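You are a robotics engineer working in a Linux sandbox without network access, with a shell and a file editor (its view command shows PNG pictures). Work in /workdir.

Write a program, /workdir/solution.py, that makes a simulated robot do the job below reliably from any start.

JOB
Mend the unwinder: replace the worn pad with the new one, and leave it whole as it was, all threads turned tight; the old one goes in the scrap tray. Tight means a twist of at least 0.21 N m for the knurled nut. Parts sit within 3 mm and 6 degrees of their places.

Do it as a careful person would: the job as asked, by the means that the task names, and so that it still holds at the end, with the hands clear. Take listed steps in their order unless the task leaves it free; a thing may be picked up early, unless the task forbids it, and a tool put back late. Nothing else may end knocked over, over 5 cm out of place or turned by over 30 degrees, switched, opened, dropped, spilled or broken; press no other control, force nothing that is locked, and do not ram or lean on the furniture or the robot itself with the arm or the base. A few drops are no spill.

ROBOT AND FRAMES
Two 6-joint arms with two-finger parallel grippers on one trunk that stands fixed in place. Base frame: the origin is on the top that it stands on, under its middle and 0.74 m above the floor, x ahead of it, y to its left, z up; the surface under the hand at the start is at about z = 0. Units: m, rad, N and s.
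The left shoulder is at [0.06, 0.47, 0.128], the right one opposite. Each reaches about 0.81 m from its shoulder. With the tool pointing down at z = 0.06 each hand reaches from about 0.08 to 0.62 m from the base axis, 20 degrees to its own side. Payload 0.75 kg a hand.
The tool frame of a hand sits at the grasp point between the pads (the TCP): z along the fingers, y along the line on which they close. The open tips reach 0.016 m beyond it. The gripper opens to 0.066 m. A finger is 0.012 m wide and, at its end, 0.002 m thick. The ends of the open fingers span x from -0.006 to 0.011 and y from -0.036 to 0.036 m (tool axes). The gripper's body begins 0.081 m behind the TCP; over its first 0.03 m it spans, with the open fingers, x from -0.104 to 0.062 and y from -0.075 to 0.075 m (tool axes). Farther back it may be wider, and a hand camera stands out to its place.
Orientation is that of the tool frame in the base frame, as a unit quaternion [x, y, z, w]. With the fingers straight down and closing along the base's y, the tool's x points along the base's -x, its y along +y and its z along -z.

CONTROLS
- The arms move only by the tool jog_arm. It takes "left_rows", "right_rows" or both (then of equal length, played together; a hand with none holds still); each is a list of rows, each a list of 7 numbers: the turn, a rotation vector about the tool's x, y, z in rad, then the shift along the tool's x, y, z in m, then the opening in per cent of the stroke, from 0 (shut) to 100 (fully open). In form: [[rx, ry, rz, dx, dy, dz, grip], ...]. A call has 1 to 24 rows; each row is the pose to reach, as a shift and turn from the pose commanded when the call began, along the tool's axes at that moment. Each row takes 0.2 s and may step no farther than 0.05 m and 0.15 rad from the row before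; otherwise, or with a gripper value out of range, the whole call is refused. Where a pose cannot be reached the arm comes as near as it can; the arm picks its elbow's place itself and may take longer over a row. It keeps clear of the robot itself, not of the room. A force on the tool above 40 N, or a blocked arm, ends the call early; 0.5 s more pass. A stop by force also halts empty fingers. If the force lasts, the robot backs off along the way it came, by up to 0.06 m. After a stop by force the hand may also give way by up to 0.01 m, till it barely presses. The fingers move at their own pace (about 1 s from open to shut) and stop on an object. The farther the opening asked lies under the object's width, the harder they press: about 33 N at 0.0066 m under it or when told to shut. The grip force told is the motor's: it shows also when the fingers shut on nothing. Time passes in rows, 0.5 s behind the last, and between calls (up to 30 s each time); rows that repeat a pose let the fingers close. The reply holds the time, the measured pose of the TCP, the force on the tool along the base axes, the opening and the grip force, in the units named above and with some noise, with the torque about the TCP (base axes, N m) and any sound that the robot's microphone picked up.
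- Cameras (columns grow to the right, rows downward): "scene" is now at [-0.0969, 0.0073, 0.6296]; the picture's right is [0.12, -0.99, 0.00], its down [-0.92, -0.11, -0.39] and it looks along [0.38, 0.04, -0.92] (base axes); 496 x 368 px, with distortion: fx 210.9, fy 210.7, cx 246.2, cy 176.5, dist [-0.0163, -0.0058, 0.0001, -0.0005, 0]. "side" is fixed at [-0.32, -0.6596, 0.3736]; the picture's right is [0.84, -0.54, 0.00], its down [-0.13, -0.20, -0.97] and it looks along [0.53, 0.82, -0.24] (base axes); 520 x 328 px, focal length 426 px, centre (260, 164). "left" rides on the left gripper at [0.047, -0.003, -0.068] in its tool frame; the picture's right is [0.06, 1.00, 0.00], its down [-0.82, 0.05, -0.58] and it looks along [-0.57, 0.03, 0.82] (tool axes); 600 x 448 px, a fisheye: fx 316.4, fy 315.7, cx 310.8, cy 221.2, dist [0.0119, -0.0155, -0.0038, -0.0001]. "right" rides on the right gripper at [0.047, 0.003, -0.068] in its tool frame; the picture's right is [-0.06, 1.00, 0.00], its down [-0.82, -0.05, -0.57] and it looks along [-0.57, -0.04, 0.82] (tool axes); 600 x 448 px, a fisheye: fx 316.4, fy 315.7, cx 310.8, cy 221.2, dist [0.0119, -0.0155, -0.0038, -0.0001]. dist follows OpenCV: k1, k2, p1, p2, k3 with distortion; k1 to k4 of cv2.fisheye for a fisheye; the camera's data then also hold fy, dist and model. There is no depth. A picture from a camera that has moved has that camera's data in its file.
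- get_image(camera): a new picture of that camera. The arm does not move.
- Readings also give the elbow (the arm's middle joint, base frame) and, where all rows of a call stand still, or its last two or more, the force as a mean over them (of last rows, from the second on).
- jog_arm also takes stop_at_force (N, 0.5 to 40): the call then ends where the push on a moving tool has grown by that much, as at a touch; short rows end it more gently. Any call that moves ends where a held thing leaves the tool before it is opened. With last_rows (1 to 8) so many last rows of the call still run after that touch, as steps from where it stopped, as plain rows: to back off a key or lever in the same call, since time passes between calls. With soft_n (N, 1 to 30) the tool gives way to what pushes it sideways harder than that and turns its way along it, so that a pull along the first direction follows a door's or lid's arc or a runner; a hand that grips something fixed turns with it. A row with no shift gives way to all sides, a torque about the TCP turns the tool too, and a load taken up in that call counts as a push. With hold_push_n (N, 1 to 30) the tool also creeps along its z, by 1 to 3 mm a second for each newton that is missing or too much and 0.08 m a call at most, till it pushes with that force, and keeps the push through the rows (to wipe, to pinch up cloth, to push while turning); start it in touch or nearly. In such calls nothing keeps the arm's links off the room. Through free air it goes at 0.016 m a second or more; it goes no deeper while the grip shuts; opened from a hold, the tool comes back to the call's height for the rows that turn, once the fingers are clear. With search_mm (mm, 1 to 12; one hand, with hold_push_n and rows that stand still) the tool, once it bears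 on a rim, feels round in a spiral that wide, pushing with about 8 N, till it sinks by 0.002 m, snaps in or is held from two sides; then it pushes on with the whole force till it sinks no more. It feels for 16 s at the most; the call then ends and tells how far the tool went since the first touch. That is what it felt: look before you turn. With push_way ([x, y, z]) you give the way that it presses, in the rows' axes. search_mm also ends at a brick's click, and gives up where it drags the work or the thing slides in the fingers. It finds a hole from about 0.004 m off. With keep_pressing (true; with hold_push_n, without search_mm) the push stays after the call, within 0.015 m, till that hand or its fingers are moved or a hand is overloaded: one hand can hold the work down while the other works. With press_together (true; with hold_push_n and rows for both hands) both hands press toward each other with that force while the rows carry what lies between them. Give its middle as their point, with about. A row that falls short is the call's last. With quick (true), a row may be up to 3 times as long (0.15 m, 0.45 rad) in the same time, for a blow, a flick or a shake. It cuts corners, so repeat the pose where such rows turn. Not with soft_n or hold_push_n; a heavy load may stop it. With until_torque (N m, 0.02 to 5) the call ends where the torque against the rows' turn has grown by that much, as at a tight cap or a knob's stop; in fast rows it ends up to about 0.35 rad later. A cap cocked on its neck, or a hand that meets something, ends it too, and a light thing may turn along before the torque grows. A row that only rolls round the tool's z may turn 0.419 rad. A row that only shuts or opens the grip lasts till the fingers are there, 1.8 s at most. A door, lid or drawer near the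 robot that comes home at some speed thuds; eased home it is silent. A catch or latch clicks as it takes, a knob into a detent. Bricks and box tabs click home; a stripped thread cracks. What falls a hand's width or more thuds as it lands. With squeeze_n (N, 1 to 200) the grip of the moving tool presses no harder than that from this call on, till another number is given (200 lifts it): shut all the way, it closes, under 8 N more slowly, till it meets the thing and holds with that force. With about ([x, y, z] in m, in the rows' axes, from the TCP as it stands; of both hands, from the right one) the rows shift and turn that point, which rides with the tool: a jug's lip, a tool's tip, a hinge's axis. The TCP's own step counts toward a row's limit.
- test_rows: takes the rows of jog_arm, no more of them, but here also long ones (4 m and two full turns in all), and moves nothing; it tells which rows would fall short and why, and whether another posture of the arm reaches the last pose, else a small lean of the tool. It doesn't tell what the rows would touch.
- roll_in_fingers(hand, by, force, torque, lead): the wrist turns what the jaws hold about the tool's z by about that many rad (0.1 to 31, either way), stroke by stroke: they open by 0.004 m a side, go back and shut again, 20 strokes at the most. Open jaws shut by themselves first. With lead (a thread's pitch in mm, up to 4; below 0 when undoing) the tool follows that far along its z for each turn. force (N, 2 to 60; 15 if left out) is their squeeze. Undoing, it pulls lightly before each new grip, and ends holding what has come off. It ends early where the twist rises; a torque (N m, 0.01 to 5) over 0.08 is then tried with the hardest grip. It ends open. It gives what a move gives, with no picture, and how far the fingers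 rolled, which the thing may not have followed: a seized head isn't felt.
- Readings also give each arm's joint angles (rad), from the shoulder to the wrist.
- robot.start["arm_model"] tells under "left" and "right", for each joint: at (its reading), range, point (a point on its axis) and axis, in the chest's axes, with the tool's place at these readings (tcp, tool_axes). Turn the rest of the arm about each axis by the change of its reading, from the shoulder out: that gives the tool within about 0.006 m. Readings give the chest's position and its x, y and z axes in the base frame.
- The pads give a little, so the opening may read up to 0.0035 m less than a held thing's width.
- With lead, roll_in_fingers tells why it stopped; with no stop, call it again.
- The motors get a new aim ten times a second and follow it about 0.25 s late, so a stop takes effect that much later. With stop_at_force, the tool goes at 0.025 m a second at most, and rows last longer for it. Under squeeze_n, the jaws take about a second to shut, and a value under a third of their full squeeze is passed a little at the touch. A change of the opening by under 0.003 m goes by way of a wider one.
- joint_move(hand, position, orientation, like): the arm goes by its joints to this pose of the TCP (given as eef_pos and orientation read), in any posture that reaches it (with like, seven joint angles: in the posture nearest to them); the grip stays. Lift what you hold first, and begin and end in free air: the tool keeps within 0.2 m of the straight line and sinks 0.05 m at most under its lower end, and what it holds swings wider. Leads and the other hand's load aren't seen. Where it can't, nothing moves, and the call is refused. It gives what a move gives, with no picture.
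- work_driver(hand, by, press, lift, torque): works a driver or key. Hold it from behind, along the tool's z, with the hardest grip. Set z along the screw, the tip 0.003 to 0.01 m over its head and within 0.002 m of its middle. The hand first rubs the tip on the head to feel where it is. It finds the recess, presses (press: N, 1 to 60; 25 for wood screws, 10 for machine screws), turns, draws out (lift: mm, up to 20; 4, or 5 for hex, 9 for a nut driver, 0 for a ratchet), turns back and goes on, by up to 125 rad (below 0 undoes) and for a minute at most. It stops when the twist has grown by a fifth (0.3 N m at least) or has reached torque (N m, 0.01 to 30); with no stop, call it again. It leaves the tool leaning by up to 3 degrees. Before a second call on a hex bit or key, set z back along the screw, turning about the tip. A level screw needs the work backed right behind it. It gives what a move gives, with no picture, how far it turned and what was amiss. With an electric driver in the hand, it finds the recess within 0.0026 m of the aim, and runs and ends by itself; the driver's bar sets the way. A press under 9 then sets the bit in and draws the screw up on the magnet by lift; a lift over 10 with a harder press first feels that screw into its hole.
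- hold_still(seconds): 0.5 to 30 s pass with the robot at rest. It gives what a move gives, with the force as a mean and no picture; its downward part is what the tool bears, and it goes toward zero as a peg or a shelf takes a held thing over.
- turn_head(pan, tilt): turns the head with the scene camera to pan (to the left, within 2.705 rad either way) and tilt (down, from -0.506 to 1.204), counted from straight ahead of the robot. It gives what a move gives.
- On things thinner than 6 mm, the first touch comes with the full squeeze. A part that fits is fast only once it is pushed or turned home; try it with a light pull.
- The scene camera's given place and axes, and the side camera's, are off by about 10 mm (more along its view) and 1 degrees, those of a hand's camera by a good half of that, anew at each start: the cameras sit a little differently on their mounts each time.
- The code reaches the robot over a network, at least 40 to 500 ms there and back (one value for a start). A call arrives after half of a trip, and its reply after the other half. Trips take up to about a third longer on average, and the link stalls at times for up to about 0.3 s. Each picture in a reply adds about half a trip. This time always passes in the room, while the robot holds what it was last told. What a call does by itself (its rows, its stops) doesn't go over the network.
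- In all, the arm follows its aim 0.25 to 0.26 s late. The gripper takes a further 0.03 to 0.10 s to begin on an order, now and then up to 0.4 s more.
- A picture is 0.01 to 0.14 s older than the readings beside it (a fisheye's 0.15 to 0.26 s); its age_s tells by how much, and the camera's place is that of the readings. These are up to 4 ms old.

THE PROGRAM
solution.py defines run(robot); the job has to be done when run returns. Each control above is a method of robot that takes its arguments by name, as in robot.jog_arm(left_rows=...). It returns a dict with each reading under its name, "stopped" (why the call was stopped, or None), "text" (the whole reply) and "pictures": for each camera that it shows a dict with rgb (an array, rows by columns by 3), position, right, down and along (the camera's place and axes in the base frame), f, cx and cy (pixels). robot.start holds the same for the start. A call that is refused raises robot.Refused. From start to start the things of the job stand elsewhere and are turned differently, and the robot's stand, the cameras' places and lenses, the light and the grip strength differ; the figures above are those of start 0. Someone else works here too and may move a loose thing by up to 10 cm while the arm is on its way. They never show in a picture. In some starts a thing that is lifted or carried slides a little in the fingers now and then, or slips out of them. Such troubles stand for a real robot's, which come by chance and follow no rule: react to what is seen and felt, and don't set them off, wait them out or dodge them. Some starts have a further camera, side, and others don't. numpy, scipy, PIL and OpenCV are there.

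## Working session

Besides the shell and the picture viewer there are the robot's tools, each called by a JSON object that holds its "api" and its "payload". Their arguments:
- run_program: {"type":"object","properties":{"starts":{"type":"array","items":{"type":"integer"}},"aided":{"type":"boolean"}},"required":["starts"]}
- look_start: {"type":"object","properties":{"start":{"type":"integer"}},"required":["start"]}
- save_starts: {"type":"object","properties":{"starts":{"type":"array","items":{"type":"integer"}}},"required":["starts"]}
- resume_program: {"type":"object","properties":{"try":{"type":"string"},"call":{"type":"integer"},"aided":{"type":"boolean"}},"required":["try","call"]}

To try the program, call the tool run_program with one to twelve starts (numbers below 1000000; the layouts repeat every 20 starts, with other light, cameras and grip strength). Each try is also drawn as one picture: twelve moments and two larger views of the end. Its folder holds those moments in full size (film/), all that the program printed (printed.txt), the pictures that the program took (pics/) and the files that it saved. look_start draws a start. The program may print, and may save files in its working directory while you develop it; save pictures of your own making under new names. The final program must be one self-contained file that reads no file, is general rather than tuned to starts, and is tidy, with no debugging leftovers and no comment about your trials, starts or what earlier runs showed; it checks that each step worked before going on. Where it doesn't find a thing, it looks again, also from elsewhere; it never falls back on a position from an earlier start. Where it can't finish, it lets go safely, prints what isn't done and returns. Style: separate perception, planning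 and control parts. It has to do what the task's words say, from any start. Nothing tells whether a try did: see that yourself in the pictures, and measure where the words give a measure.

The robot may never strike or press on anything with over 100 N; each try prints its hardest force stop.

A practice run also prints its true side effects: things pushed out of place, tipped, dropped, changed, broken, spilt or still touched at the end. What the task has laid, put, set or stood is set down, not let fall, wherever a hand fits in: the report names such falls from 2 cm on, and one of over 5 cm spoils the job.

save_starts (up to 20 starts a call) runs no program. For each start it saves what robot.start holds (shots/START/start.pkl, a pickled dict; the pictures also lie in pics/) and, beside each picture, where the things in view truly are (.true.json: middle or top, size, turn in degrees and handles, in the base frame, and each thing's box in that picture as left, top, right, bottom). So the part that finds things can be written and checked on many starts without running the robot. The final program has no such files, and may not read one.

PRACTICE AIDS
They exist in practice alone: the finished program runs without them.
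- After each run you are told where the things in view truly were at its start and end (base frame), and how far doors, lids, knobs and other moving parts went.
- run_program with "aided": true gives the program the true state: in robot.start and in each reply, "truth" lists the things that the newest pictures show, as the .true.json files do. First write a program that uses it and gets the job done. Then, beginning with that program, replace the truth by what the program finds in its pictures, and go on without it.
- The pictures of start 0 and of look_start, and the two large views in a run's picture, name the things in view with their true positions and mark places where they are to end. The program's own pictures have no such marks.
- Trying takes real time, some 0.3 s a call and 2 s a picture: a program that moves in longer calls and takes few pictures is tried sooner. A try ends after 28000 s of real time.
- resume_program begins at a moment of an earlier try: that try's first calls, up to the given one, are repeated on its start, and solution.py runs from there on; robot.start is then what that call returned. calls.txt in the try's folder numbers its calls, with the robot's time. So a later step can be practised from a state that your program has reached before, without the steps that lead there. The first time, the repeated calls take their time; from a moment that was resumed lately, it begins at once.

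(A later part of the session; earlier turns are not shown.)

View /workdir/view/scenes0.png

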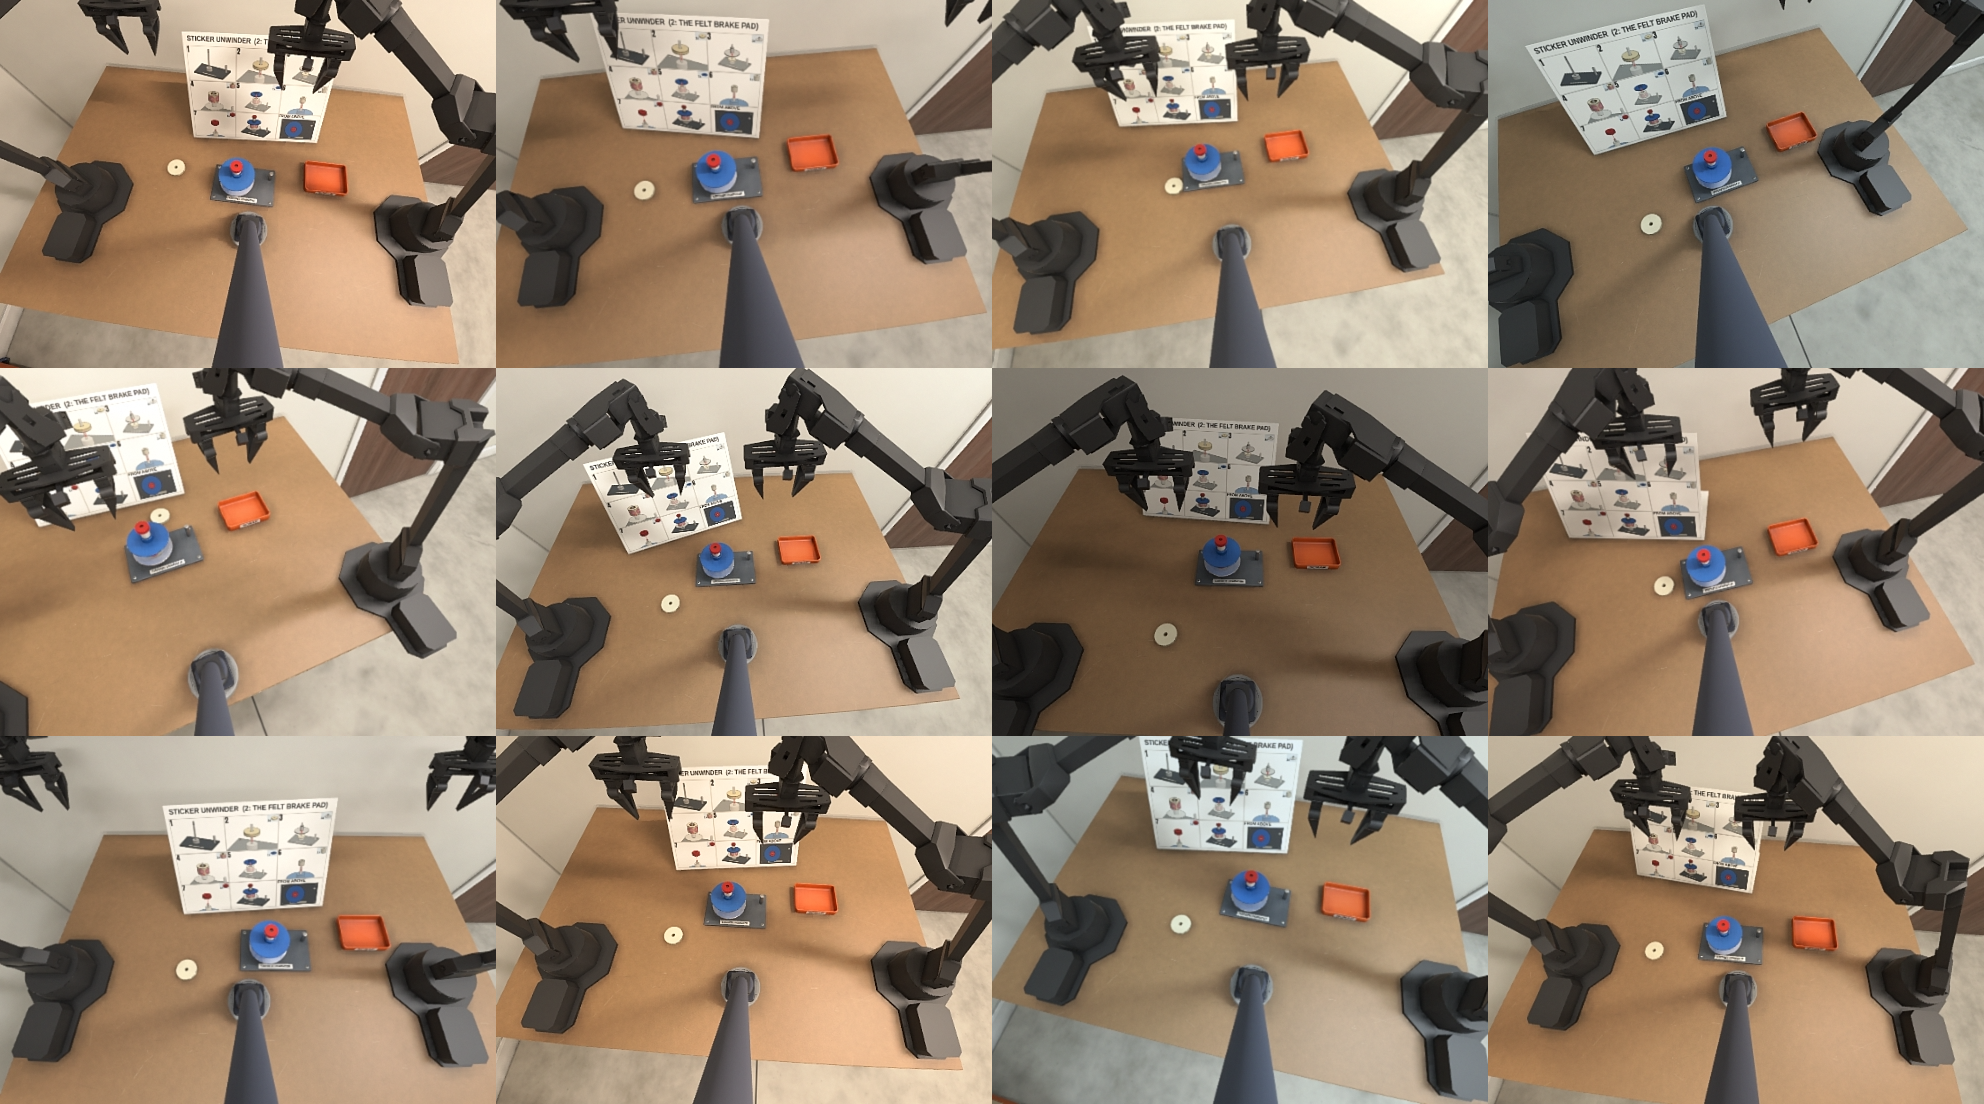

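```bash
cd /workdir; python3 -c "
import pickle,cv2,numpy as np
out=[]
for s in [0,3,8,11]:
    st=pickle.load(open(f'shots/{s}/start.pkl','rb'))
    import json
    t={x['name']:x for x in json.load(open(f'shots/{s}/pics/000_side.true.json'))['things']}
    b=t['top flange']['box']; cx=(b[0]+b[2])//2; cy=(b[1]+b[3])//2+12
    im=st['pictures']['side']['rgb'][cy-50:cy+50,cx-60:cx+60]
    out.append(cv2.resize(im,None,fx=6,fy=6,interpolation=cv2.INTER_CUBIC))
cv2.imwrite('view/a.png',np.vstack([np.hstack(out[:2]),np.hstack(out[2:])])[...,::-1])
ims=[]
for s in [2,4,6,9,15,16]:
    st=pickle.load(open(f'shots/{s}/start.pkl','rb'))
    ims.append(np.vstack([st['pictures']['left']['rgb'],st['pictures']['right']['rgb']]))
cv2.imwrite('view/b.png',np.hstack(ims[1:4])[...,::-1])
"
```

```text
(no output)
```

View /workdir/view/a.png

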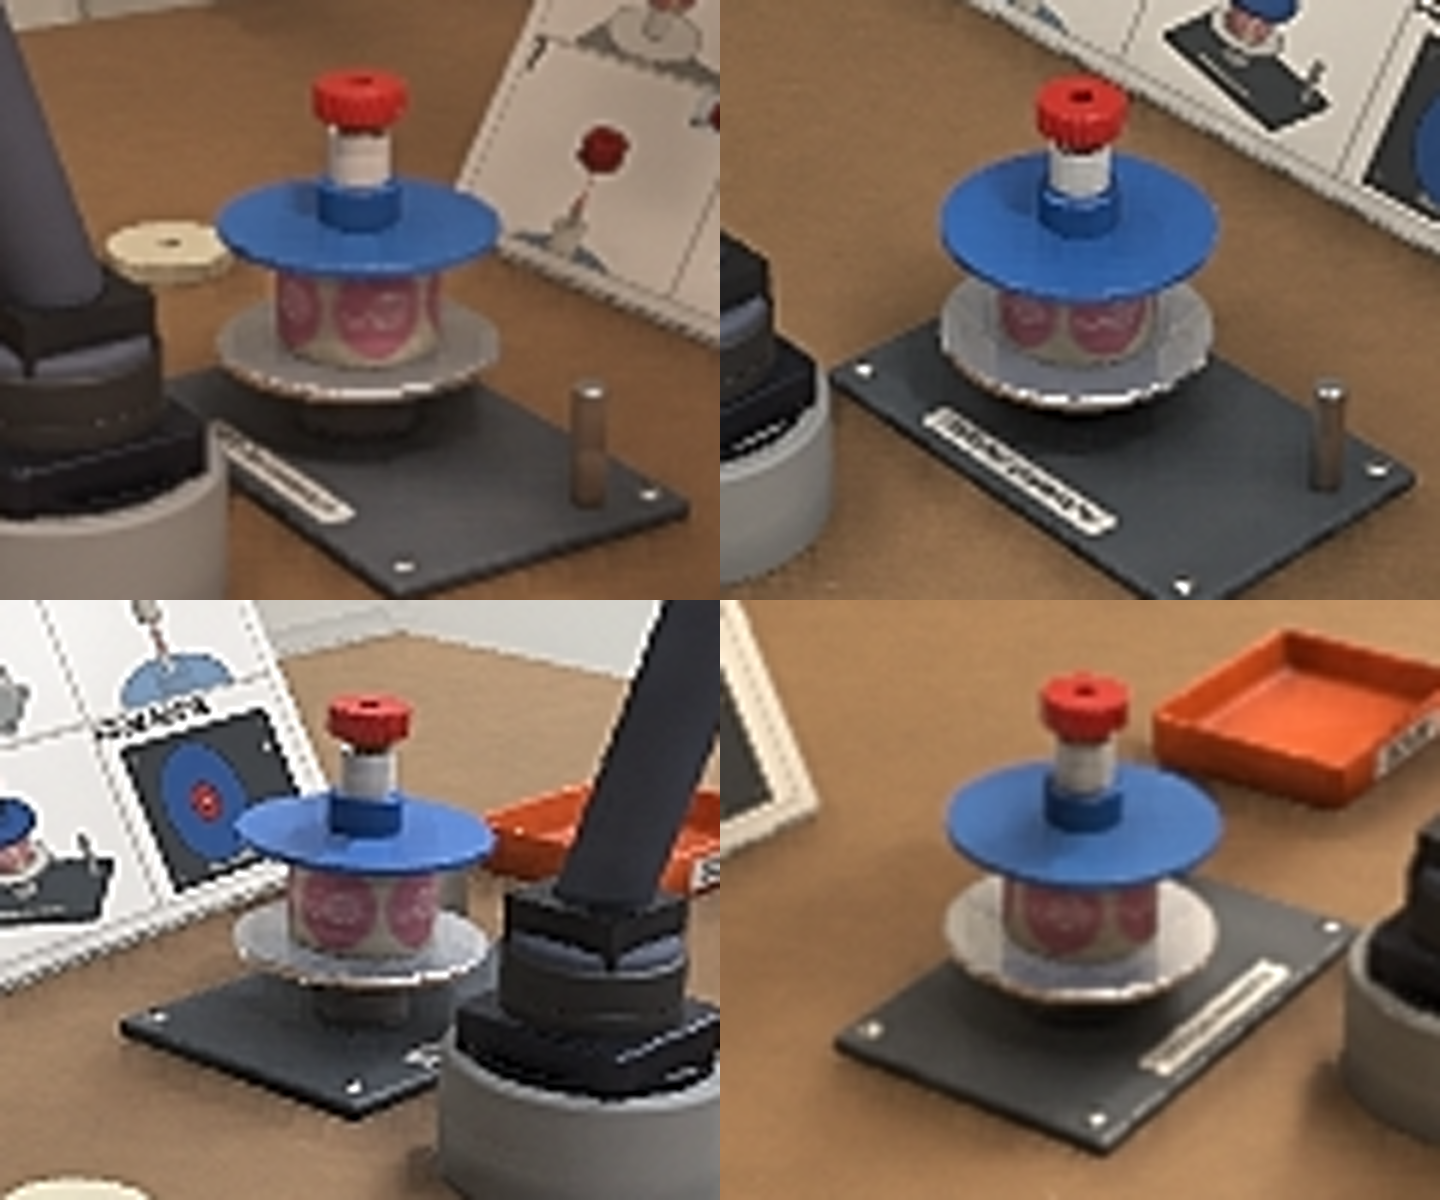

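View /workdir/view/b.png

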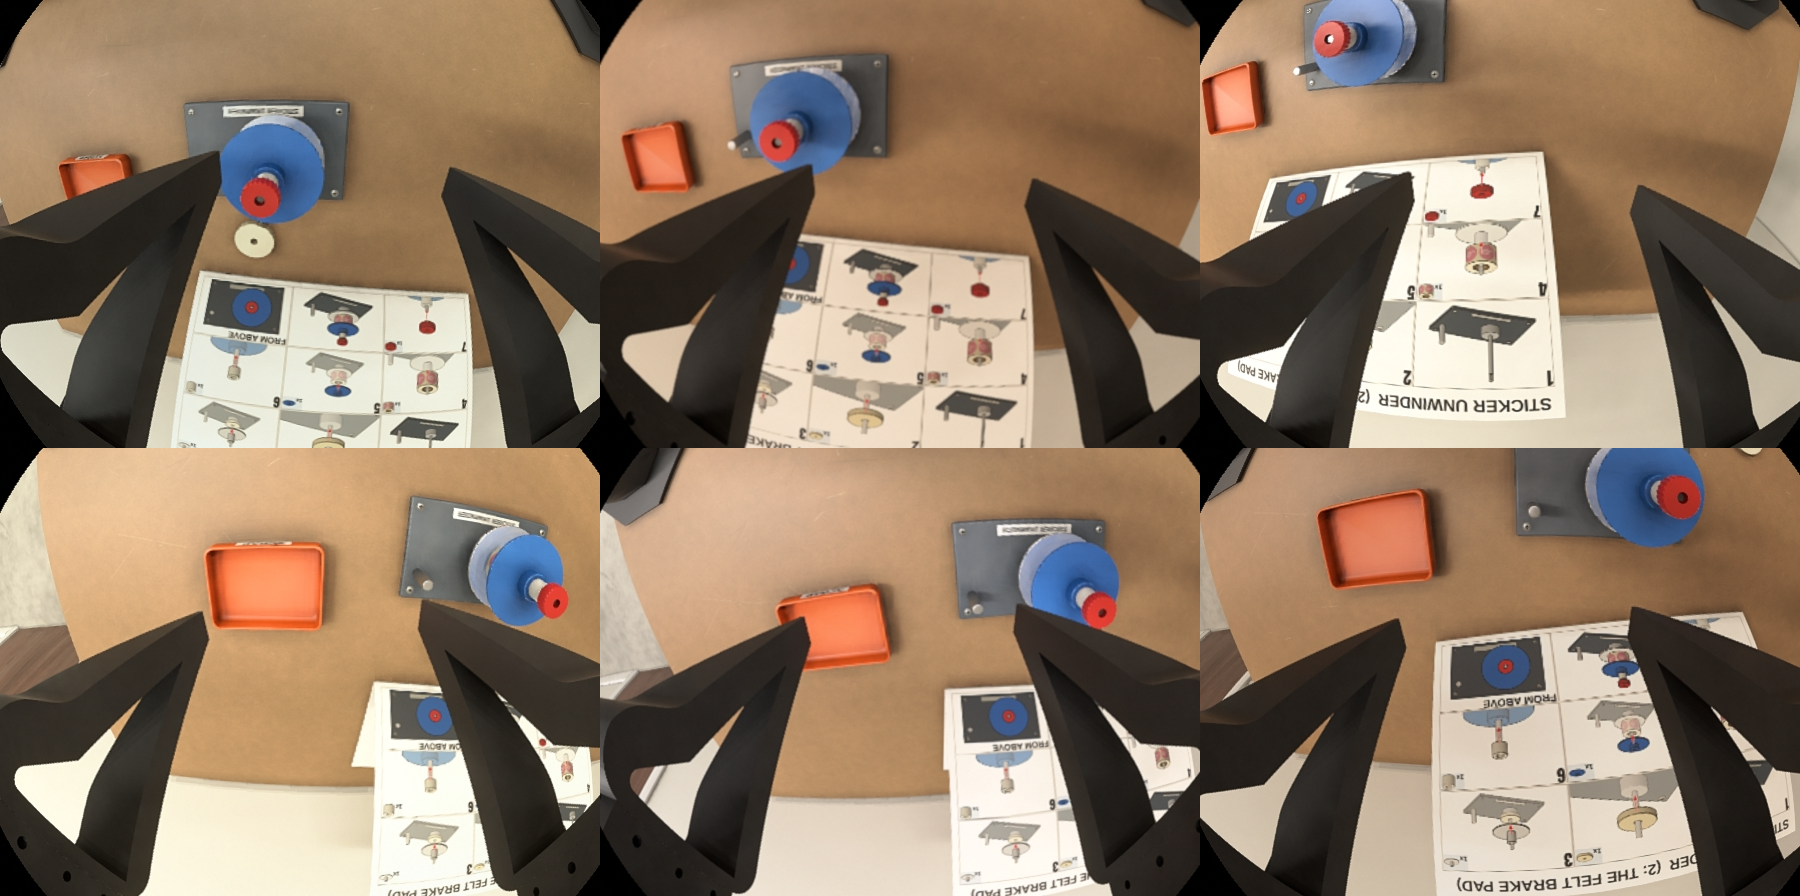

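```bash
cd /workdir; mkdir -p exp; cat > exp/lib0.py <<'E'
import numpy as np, cv2, pickle, time
from scipy.spatial.transform import Rotation as Rot

def down(yaw=0.0, pitch=0.0):
    """tool pointing down, camera behind; pitch>0 leans the fingers forward"""
    return Rot.from_euler('z', yaw).as_matrix() @ Rot.from_euler('y', np.pi - pitch).as_matrix()

class R0:
    def __init__(s, robot):
        s.r = robot; s.last = robot.start; s.grip = {'left':100,'right':100}; s.log=[]
    def pose(s, h):
        return np.array(s.last[h+'_eef_pos']), Rot.from_quat(s.last[h+'_orientation']).as_matrix()
    def rec(s, tag, rep):
        s.last = {**s.last, **rep}
        s.log.append((tag, rep)); return rep
    def move(s, h, p, R=None, grip=None, step=0.04, rstep=0.13, tag='', **kw):
        p0, R0_ = s.pose(h)
        if R is None: R = R0_
        if grip is not None: s.grip[h] = grip
        d = R0_.T @ (np.array(p) - p0); w = Rot.from_matrix(R0_.T @ R).as_rotvec()
        n = int(min(24, max(1, np.ceil(np.linalg.norm(d)/step), np.ceil(np.linalg.norm(w)/rstep))))
        rows = [[*(w*k/n), *(d*k/n), s.grip[h]] for k in range(1, n+1)]
        rows = [[float(v) for v in r] for r in rows]
        t=time.time()
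        rep = s.r.jog_arm(**{h+'_rows': rows}, **kw)
        s.rec(tag, rep)
        p1, R1 = s.pose(h)
        print(tag, h, 'n',n,'err mm', np.round((p1-p)*1000,1), 'rot', np.round(np.degrees(Rot.from_matrix(R1@R.T).as_rotvec()),2), 'F', rep[h+'_wrist_force'], rep['stopped'], list(rep.get('pictures',{})), round(time.time()-t,1))
        return rep
    def save(s):
        pickle.dump(s.log, open('log.pkl','wb'))
E
cat > exp/e1.py <<'E'
def run(robot):
    a = R0(robot)
    S = np.array([0.24,0.05,0])
    rep=a.move('right',[0.2,-0.25,0.28],down())
    print(rep['text']); print({k:v for k,v in rep.items() if k not in('text','pictures')})
    a.move('left',S+[0,0,0.24],down(),tag='over')
    a.move('left',S+[0,0,0.24],down(),tag='over')
    a.move('left',S+[0,0,0.24],down(),tag='over')
    print(robot.test_rows(left_rows=[[0,0,0,0,0,0.05,100],[0,0,0,-0.6,0,0.05,100]]))
    a.move('left',S+[0,0,0.18],down(),tag='over')
    a.move('left',S+[0,0,0.18],down(),tag='over')
    a.move('left',S+[-0.05,0,0.18],down(),tag='over')
    a.move('left',S+[0.05,0,0.25],down(0,0.5),tag='leaflet')
    a.move('left',S+[0.12,0,0.2],down(0,0.5),tag='leaflet')
    a.move('left',S+[0.0,0.1,0.2],down(-1.2,0.3),tag='side')
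    a.move('left',S+[0.0,0.1,0.1],down(-1.57,0.6),tag='side')
    a.move('left',S+[0.0,0.09,0.05],down(-1.57,0.8),tag='side')
    a.move('left',S+[0.0,0.15,0.15],down(-1.57,0.3),tag='side')
    a.move('left',[0.14,0.209,0.08],down(0),tag='pad')
    a.move('left',[0.10,0.209,0.04],down(0,0.4),tag='pad')
    for c in ['scene','left']:
        rep=robot.get_image(camera=c); print(rep['text'], list(rep)); a.log.append((c,rep))
    a.save()
E
cat exp/lib0.py exp/e1.py > solution.py
```

```text
(no output)
```

{"api": "run_program", "payload": {"starts": [9], "aided": true}}

```text
start 9: the program ran to its end; ended at 25 s after 18 calls; force stops 0; side effects: none; picture: runs/002_start9/film.png
truly, at the start (base frame, m): new pad middle [0.14, 0.209, 0.005], turned 131.0 degrees; spool platter middle [0.24, 0.05, 0.055], turned -90.0 degrees; sticker roll middle [0.24, 0.05, 0.06], turned -90.0 degrees; top flange middle [0.24, 0.05, 0.089], turned -90.0 degrees; spacer sleeve middle [0.24, 0.05, 0.108], turned -90.0 degrees; knurled nut middle [0.24, 0.05, 0.125], turned -90.0 degrees; pad tray top [0.29, -0.22, 0.004], turned -90.0 degrees; unwinder leaflet middle [0.5, 0.05, 0.133], turned -83.0 degrees; scrap tray middle [0.29, -0.22, 0.013], turned -90.0 degrees
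truly, at the end (base frame, m): new pad middle [0.14, 0.209, 0.005], turned 131.0 degrees; spool platter middle [0.24, 0.05, 0.055], turned -90.0 degrees; sticker roll middle [0.24, 0.05, 0.06], turned -90.0 degrees; top flange middle [0.24, 0.05, 0.089], turned -90.0 degrees; spacer sleeve middle [0.24, 0.05, 0.108], turned -90.0 degrees; knurled nut middle [0.24, 0.05, 0.125], turned -90.0 degrees; pad tray top [0.29, -0.22, 0.004], turned -90.0 degrees; scrap tray middle [0.29, -0.22, 0.013], turned -90.0 degrees; unwinder leaflet middle [0.5, 0.05, 0.133], turned -83.0 degrees
d fall short': 'row 2 (row 2: the arm is stretched; short by 0.435 m and 0.0 rad; no clear posture reaches the last pose from here)', 'truth': [{'name': 'new pad', 'centre': [0.14, 0.209, 0.005], 'size': [0.054, 0.054, 0.01], 'yaw': 131.0, 'tilt': 0, 'foot_top_z': [0.0, 0.01]}, {'name': 'spool platter', 'centre': [0.24, 0.05, 0.055], 'size': [0.1, 0.1, 0.038], 'yaw': -90.0, 'tilt': 0, 'foot_top_z': [0.036, 0.074]}, {'name': 'sticker roll', 'centre': [0.24, 0.05, 0.06], 'size': [0.058, 0.058, 0.04], 'yaw': -90.0, 'tilt': 0, 'foot_top_z': [0.04, 0.08]}, {'name': 'top flange', 'centre': [0.24, 0.05, 0.089], 'size': [0.1, 0.1, 0.019], 'yaw': -90.0, 'tilt': 0, 'foot_top_z': [0.08, 0.099]}, {'name': 'spacer sleeve', 'centre': [0.24, 0.05, 0.108], 'size': [0.021, 0.02, 0.018], 'yaw': -90.0, 'tilt': 0, 'foot_top_z': [0.099, 0.117]}, {'name': 'knurled nut', 'centre': [0.24, 0.05, 0.125], 'size': [0.031, 0.031, 0.017], 'yaw': -90.0, 'tilt': 0, 'foot_top_z': [0.117, 0.134]}, {'name': 'pad tray', 'top': [0.29, -0.22, 0.004], 'size': [0.124, 0.094], 'yaw': -90.0}, {'name': 'scrap tray', 'centre': [0.29, -0.22, 0.013], 'size': [0.13, 0.1, 0.025], 'yaw': -90.0, 'tilt': 0, 'foot_top_z': [0.0, 0.025]}, {'name':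 'unwinder leaflet', 'centre': [0.5, 0.05, 0.133], 'size': [0.42, 0.193, 0.265], 'yaw': -83.0, 'tilt': 0, 'foot_top_z': [0.0, 0.265]}], 'pictures': {}}
over left n 2 err mm [ 1.1 -3.1 -5.2] rot [0.46 0.23 0.11] F [5.0, -12.8, 2.1] None [] 1.1
over left n 1 err mm [-0.6 -0.6 -1.2] rot [ 0.23  0.23 -0.11] F [4.8, -12.5, 2.8] None [] 1.1
over left n 2 err mm [1.3 1.9 2. ] rot [-0.46 -0.46 -0.34] F [3.5, -11.3, 2.0] None [] 1.2
leaflet left n 4 err mm [-4.5  2.1  4.2] rot [-0.47  0.41 -0.  ] F [-2.7, 7.1, -3.6] None [] 1.8
leaflet left n 3 err mm [0.6 0.4 3.9] rot [-0.22 -0.17  0.42] F [-4.3, 8.1, -2.3] None [] 1.8
side left n 10 err mm [ 5.2 -2.5 -4. ] rot [ 0.04 -0.3  -0.35] F [3.6, -7.8, 1.5] None [] 2.8
side left n 4 err mm [-3.   0.3  5.3] rot [-0.34 -0.31  0.05] F [-0.7, -1.6, 3.6] None [] 1.6
side left n 2 err mm [-0.5 -1.7  2.1] rot [-0.11 -0.1  -0.71] F [0.4, -1.1, 3.7] None [] 1.9
side left n 4 err mm [  0.8   6.3 -12.6] rot [0.44 1.28 0.83] F [1.7, 0.9, -4.5] None [] 1.5
pad left n 13 err mm [ 5.3 -5.   8.6] rot [-0.8  -1.37 -0.57] F [1.5, -0.4, 4.0] None [] 3.1
pad left n 3 err mm [-0.5 -0.8  0.3] rot [0.2  0.55 0.74] F [0.7, -2.4, 3.8] None [] 2.0
taken ['stopped', 'text', 'taken', 'truth', 'pictures']
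taken ['stopped', 'text', 'taken', 'truth', 'pictures']
```

```bash
cd /workdir; ls -R runs | head -50; cut -c1-700 runs/002_start9/printed.txt | head -60; cat runs/002_start9/calls.txt | cut -c1-200 | head
```

```text
runs:
002_start9

runs/002_start9:
calls.txt
film
film.png
log.pkl
pics
printed.txt
solution.py

runs/002_start9/film:
00_0s.png
01_5s.png
02_5s.png
03_11s.png
04_11s.png
05_16s.png
06_16s.png
07_22s.png
08_22s.png
09_24s.png
10_24s.png
11_25s.png

runs/002_start9/pics:
000_left.json
000_left.png
000_right.json
000_right.png
000_scene.json
000_scene.png
000_side.json
000_side.png
021_scene.json
021_scene.png
022_left.json
022_left.png
 right n 5 err mm [-2.6  3.5  2.1] rot [0.23 0.   0.11] F [1.8, 5.4, 5.3] None [] 1.4
t: 1.6
left_eef_pos: [0.2946, 0.1963, 0.312]
left_orientation: [0.002, 1.0, 0.008, -0.008]
left_wrist_force: [-0.8, 0.1, -2.0]
left_moment: [-0.05, -0.08, 0.05]
left_opening: 0.0661
left_grip_force: 0.1
left_joint angles: [0.86, 0.063, 0.0, 1.211, 0.002, 1.89, 0.857]
left_elbow: [0.111, 0.4095, 0.4257]
right_eef_pos: [0.1974, -0.2465, 0.2821]
right_orientation: [-0.001, 1.0, 0.002, 0.0]
right_wrist_force: [1.8, 5.4, 5.3]
right_moment: [0.11, 0.02, -0.06]
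right_opening: 0.0657
right_grip_force: 0.1
right_joint angles: [1.019, -0.307, 0.0, 1.71, 0.002, 1.735, 1.016]
right_elbow: [0.0403, -0.4987, 0.4327]
right joints allow a turn about the tool's z of: [1.92, -4.014]
chest position: [-0.0, 0.0, 0.1279]
chest axes: [[1.0, 0.0, 0.0], [0.0, 1.0, 0.0], [0.0, 0.0, 1.0]]
head pan, tilt: [0.065, 1.094]
{'stopped': None, 't': 1.6, 'left_eef_pos': [0.2946, 0.1963, 0.312], 'left_orientation': [0.002, 1.0, 0.008, -0.008], 'left_wrist_force': [-0.8, 0.1, -2.0], 'left_moment': [-0.05, -0.08, 0.05], 'left_opening': 0.0661, 'left_grip_force': 0.1, 'left_joint angles': [0.86, 0.063, 0.0, 1.211, 0.002, 1.89, 0.857], 'left_elbow': [0.111, 0.4095, 0.4257], 'right_eef_pos': [0.1974, -0.2465, 0.2821], 'right_orientation': [-0.001, 1.0, 0.002, 0.0], 'right_wrist_force': [1.8, 5.4, 5.3], 'right_moment': [0.11, 0.02, -0.06], 'right_opening': 0.0657, 'right_grip_force': 0.1, 'right_joint angles': [1.019, -0.307, 0.0, 1.71, 0.002, 1.735, 1.016], 'right_elbow': [0.0403, -0.4987, 0.4327], "right joints allow a
over left n 5 err mm [-0.4  1.6 -1.8] rot [ 0.46 -0.11 -0.46] F [-4.1, 11.1, -5.4] None [] 1.7
over left n 1 err mm [ 0.9 -1.4 -0.5] rot [-0.11 -0.34  0.34] F [-5.1, 11.3, -5.7] None [] 1.0
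over left n 1 err mm [-0.7 -0.2  0.7] rot [0.23 0.   0.34] F [-6.1, 10.9, -5.5] None [] 1.0
{'stopped': None, 'text': 'left hand would fall short: row 2 (row 2: the arm is stretched; short by 0.435 m and 0.0 rad; no clear posture reaches the last pose from here)', 'left hand would fall short': 'row 2 (row 2: the arm is stretched; short by 0.435 m and 0.0 rad; no clear posture reaches the last pose from here)', 'truth': [{'name': 'new pad', 'centre': [0.14, 0.209, 0.005], 'size': [0.054, 0.054, 0.01], 'yaw': 131.0, 'tilt': 0, 'foot_top_z': [0.0, 0.01]}, {'name': 'spool platter', 'centre': [0.24, 0.05, 0.055], 'size': [0.1, 0.1, 0.038], 'yaw': -90.0, 'tilt': 0, 'foot_top_z': [0.036, 0.074]}, {'name': 'sticker roll', 'centre': [0.24, 0.05, 0.06], 'size': [0.058, 0.058, 0.04], 'yaw': -
over left n 2 err mm [ 1.1 -3.1 -5.2] rot [0.46 0.23 0.11] F [5.0, -12.8, 2.1] None [] 1.1
over left n 1 err mm [-0.6 -0.6 -1.2] rot [ 0.23  0.23 -0.11] F [4.8, -12.5, 2.8] None [] 1.1
over left n 2 err mm [1.3 1.9 2. ] rot [-0.46 -0.46 -0.34] F [3.5, -11.3, 2.0] None [] 1.2
leaflet left n 4 err mm [-4.5  2.1  4.2] rot [-0.47  0.41 -0.  ] F [-2.7, 7.1, -3.6] None [] 1.8
leaflet left n 3 err mm [0.6 0.4 3.9] rot [-0.22 -0.17  0.42] F [-4.3, 8.1, -2.3] None [] 1.8
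side left n 10 err mm [ 5.2 -2.5 -4. ] rot [ 0.04 -0.3  -0.35] F [3.6, -7.8, 1.5] None [] 2.8
side left n 4 err mm [-3.   0.3  5.3] rot [-0.34 -0.31  0.05] F [-0.7, -1.6, 3.6] None [] 1.6
side left n 2 err mm [-0.5 -1.7  2.1] rot [-0.11 -0.1  -0.71] F [0.4, -1.1, 3.7] None [] 1.9
side left n 4 err mm [  0.8   6.3 -12.6] rot [0.44 1.28 0.83] F [1.7, 0.9, -4.5] None [] 1.5
pad left n 13 err mm [ 5.3 -5.   8.6] rot [-0.8  -1.37 -0.57] F [1.5, -0.4, 4.0] None [] 3.1
pad left n 3 err mm [-0.5 -0.8  0.3] rot [0.2  0.55 0.74] F [0.7, -2.4, 3.8] None [] 2.0
taken ['stopped', 'text', 'taken', 'truth', 'pictures']
taken ['stopped', 'text', 'taken', 'truth', 'pictures']
1 1.6 s jog_arm
2 3.4 s jog_arm
3 4.3 s jog_arm
4 5.3 s jog_arm
5 5.5 s test_rows
6 6.7 s jog_arm
7 7.8 s jog_arm
8 9.0 s jog_arm
9 10.6 s jog_arm
10 12.0 s jog_arm
```

View /workdir/runs/002_start9/film.png

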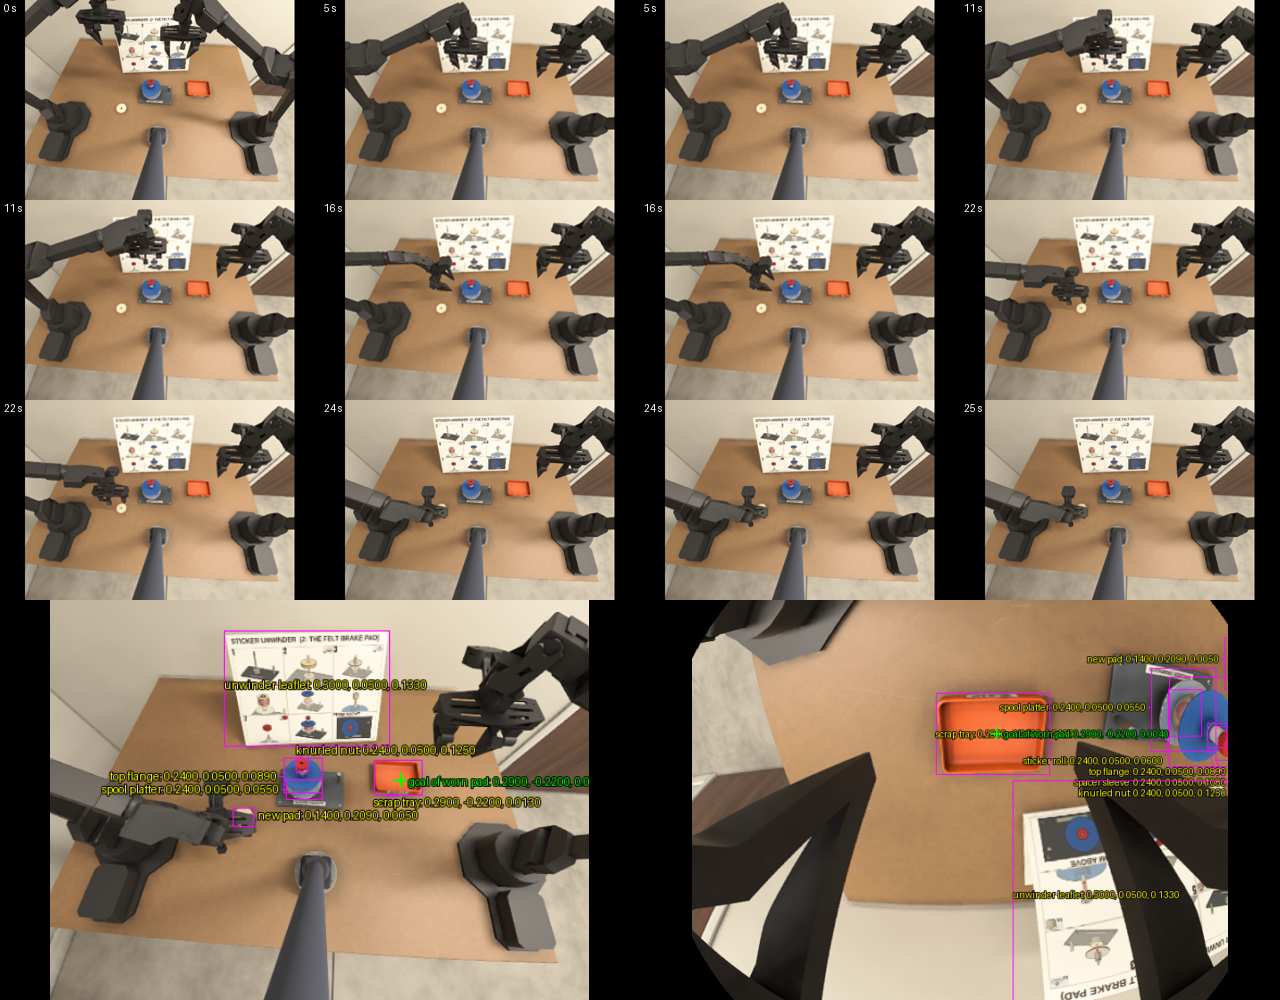

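```bash
cd /workdir; cat >> exp/lib0.py <<'E'
    def snap(s, cam, tag=''):
        rep = s.r.get_image(camera=cam)
        s.log.append(('pic:'+cam+':'+tag, {**{k:v for k,v in s.last.items() if k not in ('pictures','arm_model')}, **rep}))
        return rep['pictures'][cam]
E
cat > exp/e1.py <<'E'
def run(robot):
    a = R0(robot)
    S = np.array([0.24,0.05,0])
    rep=a.move('right',[0.2,-0.25,0.28],down())
    def go(p,R,tag):
        a.move('left',p,R,tag=tag); t=time.time(); a.snap('left',tag); print(time.time()-t)
    go(S+[0,0,0.24],down(),'over')
    go(S+[0,0,0.17],down(),'over')
    go(S+[-0.05,0,0.17],down(),'over')
    go(S+[0.05,0,0.25],down(0,0.5),'leaflet')
    go(S+[0.14,0,0.2],down(0,0.5),'leaflet')
    go(S+[0.0,0.1,0.2],down(-1.2,0.3),'side')
    go(S+[0.0,0.1,0.1],down(-1.57,0.6),'side')
    go(S+[0.0,0.09,0.05],down(-1.57,0.8),'side')
    a.snap('side'); a.snap('scene')
    a.move('left',S+[0.0,0.15,0.15],down(-1.57,0.3),tag='side')
    go([0.14,0.209,0.08],down(0),'pad')
    go([0.10,0.209,0.03],down(0,0.4),'pad')
    a.move('left',[0.14,0.209,0.16],down(0))
    go(S+[0,0,0.17],down(),'over')
    a.move('right',[0.24,-0.13,0.2],down(1.57,0.9))
    a.snap('right'); a.snap('side')
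    a.save()
E
cat exp/lib0.py exp/e1.py > solution.py
cat > tools/mont.py <<'E'
import sys,cv2,numpy as np,glob
# usage: mont.py out cols scale files...
out,cols,sc=sys.argv[1],int(sys.argv[2]),float(sys.argv[3]); fs=sys.argv[4:]
ims=[]
for f in fs:
    im=cv2.imread(f); h,w=im.shape[:2]; k=min(600/w,448/h); im=cv2.resize(im,None,fx=k,fy=k)
    c=np.zeros((448,600,3),np.uint8); c[:im.shape[0],:im.shape[1]]=im[:448,:600]
    c=cv2.resize(c,None,fx=sc,fy=sc,interpolation=cv2.INTER_AREA if sc<1 else cv2.INTER_CUBIC)
    cv2.putText(c,f.split('/')[-1][:-4],(4,14),0,0.5,(0,255,255),1); ims.append(c)
while len(ims)%cols: ims.append(np.zeros_like(ims[0]))
cv2.imwrite(out,np.vstack([np.hstack(ims[i:i+cols]) for i in range(0,len(ims),cols)]))
E
```

```text
(no output)
```

{"api": "run_program", "payload": {"starts": [9], "aided": true}}

```text
start 9: the program ran to its end; ended at 33 s after 30 calls; force stops 0; side effects: none; picture: runs/003_start9/film.png
truly, at the start (base frame, m): new pad middle [0.14, 0.209, 0.005], turned 131.0 degrees; spool platter middle [0.24, 0.05, 0.055], turned -90.0 degrees; sticker roll middle [0.24, 0.05, 0.06], turned -90.0 degrees; top flange middle [0.24, 0.05, 0.089], turned -90.0 degrees; spacer sleeve middle [0.24, 0.05, 0.108], turned -90.0 degrees; knurled nut middle [0.24, 0.05, 0.125], turned -90.0 degrees; pad tray top [0.29, -0.22, 0.004], turned -90.0 degrees; unwinder leaflet middle [0.5, 0.05, 0.133], turned -83.0 degrees; scrap tray middle [0.29, -0.22, 0.013], turned -90.0 degrees
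truly, at the end (base frame, m): new pad middle [0.14, 0.209, 0.005], turned 131.0 degrees; spool platter middle [0.24, 0.05, 0.055], turned -90.0 degrees; sticker roll middle [0.24, 0.05, 0.06], turned -90.0 degrees; top flange middle [0.24, 0.05, 0.089], turned -90.0 degrees; spacer sleeve middle [0.24, 0.05, 0.108], turned -90.0 degrees; knurled nut middle [0.24, 0.05, 0.125], turned -90.0 degrees; pad tray top [0.29, -0.22, 0.004], turned -90.0 degrees; scrap tray middle [0.29, -0.22, 0.013], turned -90.0 degrees; unwinder leaflet middle [0.5, 0.05, 0.133], turned -83.0 degrees
 right n 5 err mm [-2.6  3.5  2.1] rot [0.23 0.   0.11] F [1.8, 5.4, 5.3] None [] 1.8
over left n 5 err mm [-0.4  1.6 -1.8] rot [ 0.46 -0.11 -0.46] F [-4.1, 11.1, -5.4] None [] 1.5
1.8870713710784912
over left n 2 err mm [ 3.4 -5.2  3.6] rot [-0.46 -0.57  0.23] F [2.1, -3.0, 3.2] None [] 1.2
1.5248982906341553
over left n 2 err mm [ 1.  -0.1 -7.2] rot [0.57 0.11 0.  ] F [4.0, -10.2, 3.0] None [] 1.6
1.6487467288970947
leaflet left n 4 err mm [-6.1  2.  -6.3] rot [0.89 0.99 0.23] F [-1.8, 2.6, -4.5] None [] 1.5
2.002868890762329
leaflet left n 3 err mm [ 1.   2.7 10. ] rot [-0.84 -0.54  0.5 ] F [-5.0, 10.7, -4.0] None [] 1.5
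1.5340607166290283
side left n 10 err mm [ 3.2 -4.5 -0.5] rot [-0.32 -0.19 -0.29] F [3.0, -7.9, 2.2] None [] 3.1
2.1828527450561523
side left n 4 err mm [1.1 0.6 6.9] rot [-0.26 -0.73 -0.5 ] F [-0.6, -1.2, 3.4] None [] 1.6
2.4421374797821045
side left n 2 err mm [-2.3 -2.   1.8] rot [-0.4   0.14  0.07] F [0.3, -1.7, 3.9] None [] 1.4
2.3730602264404297
side left n 4 err mm [ -1.6   5.1 -13.3] rot [0.36 1.29 0.33] F [0.6, 0.2, -4.6] None [] 1.7
pad left n 13 err mm [ 7.3 -2.4  7.9] rot [-0.46 -1.03 -0.11] F [1.4, -0.4, 2.7] None [] 3.4
2.086364269256592
pad left n 3 err mm [-1.1 -1.5  2.5] rot [-0.43  0.19  0.38] F [0.7, -0.5, 3.2] None [] 1.2
1.59293532371521
 left n 4 err mm [ -2.2   4.5 -11. ] rot [ 1.72 -0.23 -0.23] F [-1.3, 1.3, -3.8] None [] 1.8
over left n 5 err mm [-4.3  1.1  6.7] rot [-0.34  0.   -0.  ] F [-5.4, 9.3, -3.5] None [] 1.9
1.8969988822937012
 right n 14 err mm [ 1.2 -1.5  5.1] rot [ 0.62 -0.58  0.13] F [-1.0, 0.7, 2.8] None [] 2.9
```

```bash
cd /workdir; ls runs/003_start9/pics/*.png | tr '\n' ' '; python3 tools/mont.py view/a.png 3 1 $(ls runs/003_start9/pics/*.png | grep -v 000_ | head -9); python3 tools/mont.py view/b.png 3 1 $(ls runs/003_start9/pics/*.png | grep -v 000_ | tail -n +10)
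```

```text
runs/003_start9/pics/000_left.png runs/003_start9/pics/000_right.png runs/003_start9/pics/000_scene.png runs/003_start9/pics/000_side.png runs/003_start9/pics/003_left.png runs/003_start9/pics/005_left.png runs/003_start9/pics/008_left.png runs/003_start9/pics/010_left.png runs/003_start9/pics/012_left.png runs/003_start9/pics/015_left.png runs/003_start9/pics/017_left.png runs/003_start9/pics/020_left.png runs/003_start9/pics/021_side.png runs/003_start9/pics/022_scene.png runs/003_start9/pics/026_left.png runs/003_start9/pics/028_left.png runs/003_start9/pics/032_left.png runs/003_start9/pics/034_right.png runs/003_start9/pics/035_side.png 
```

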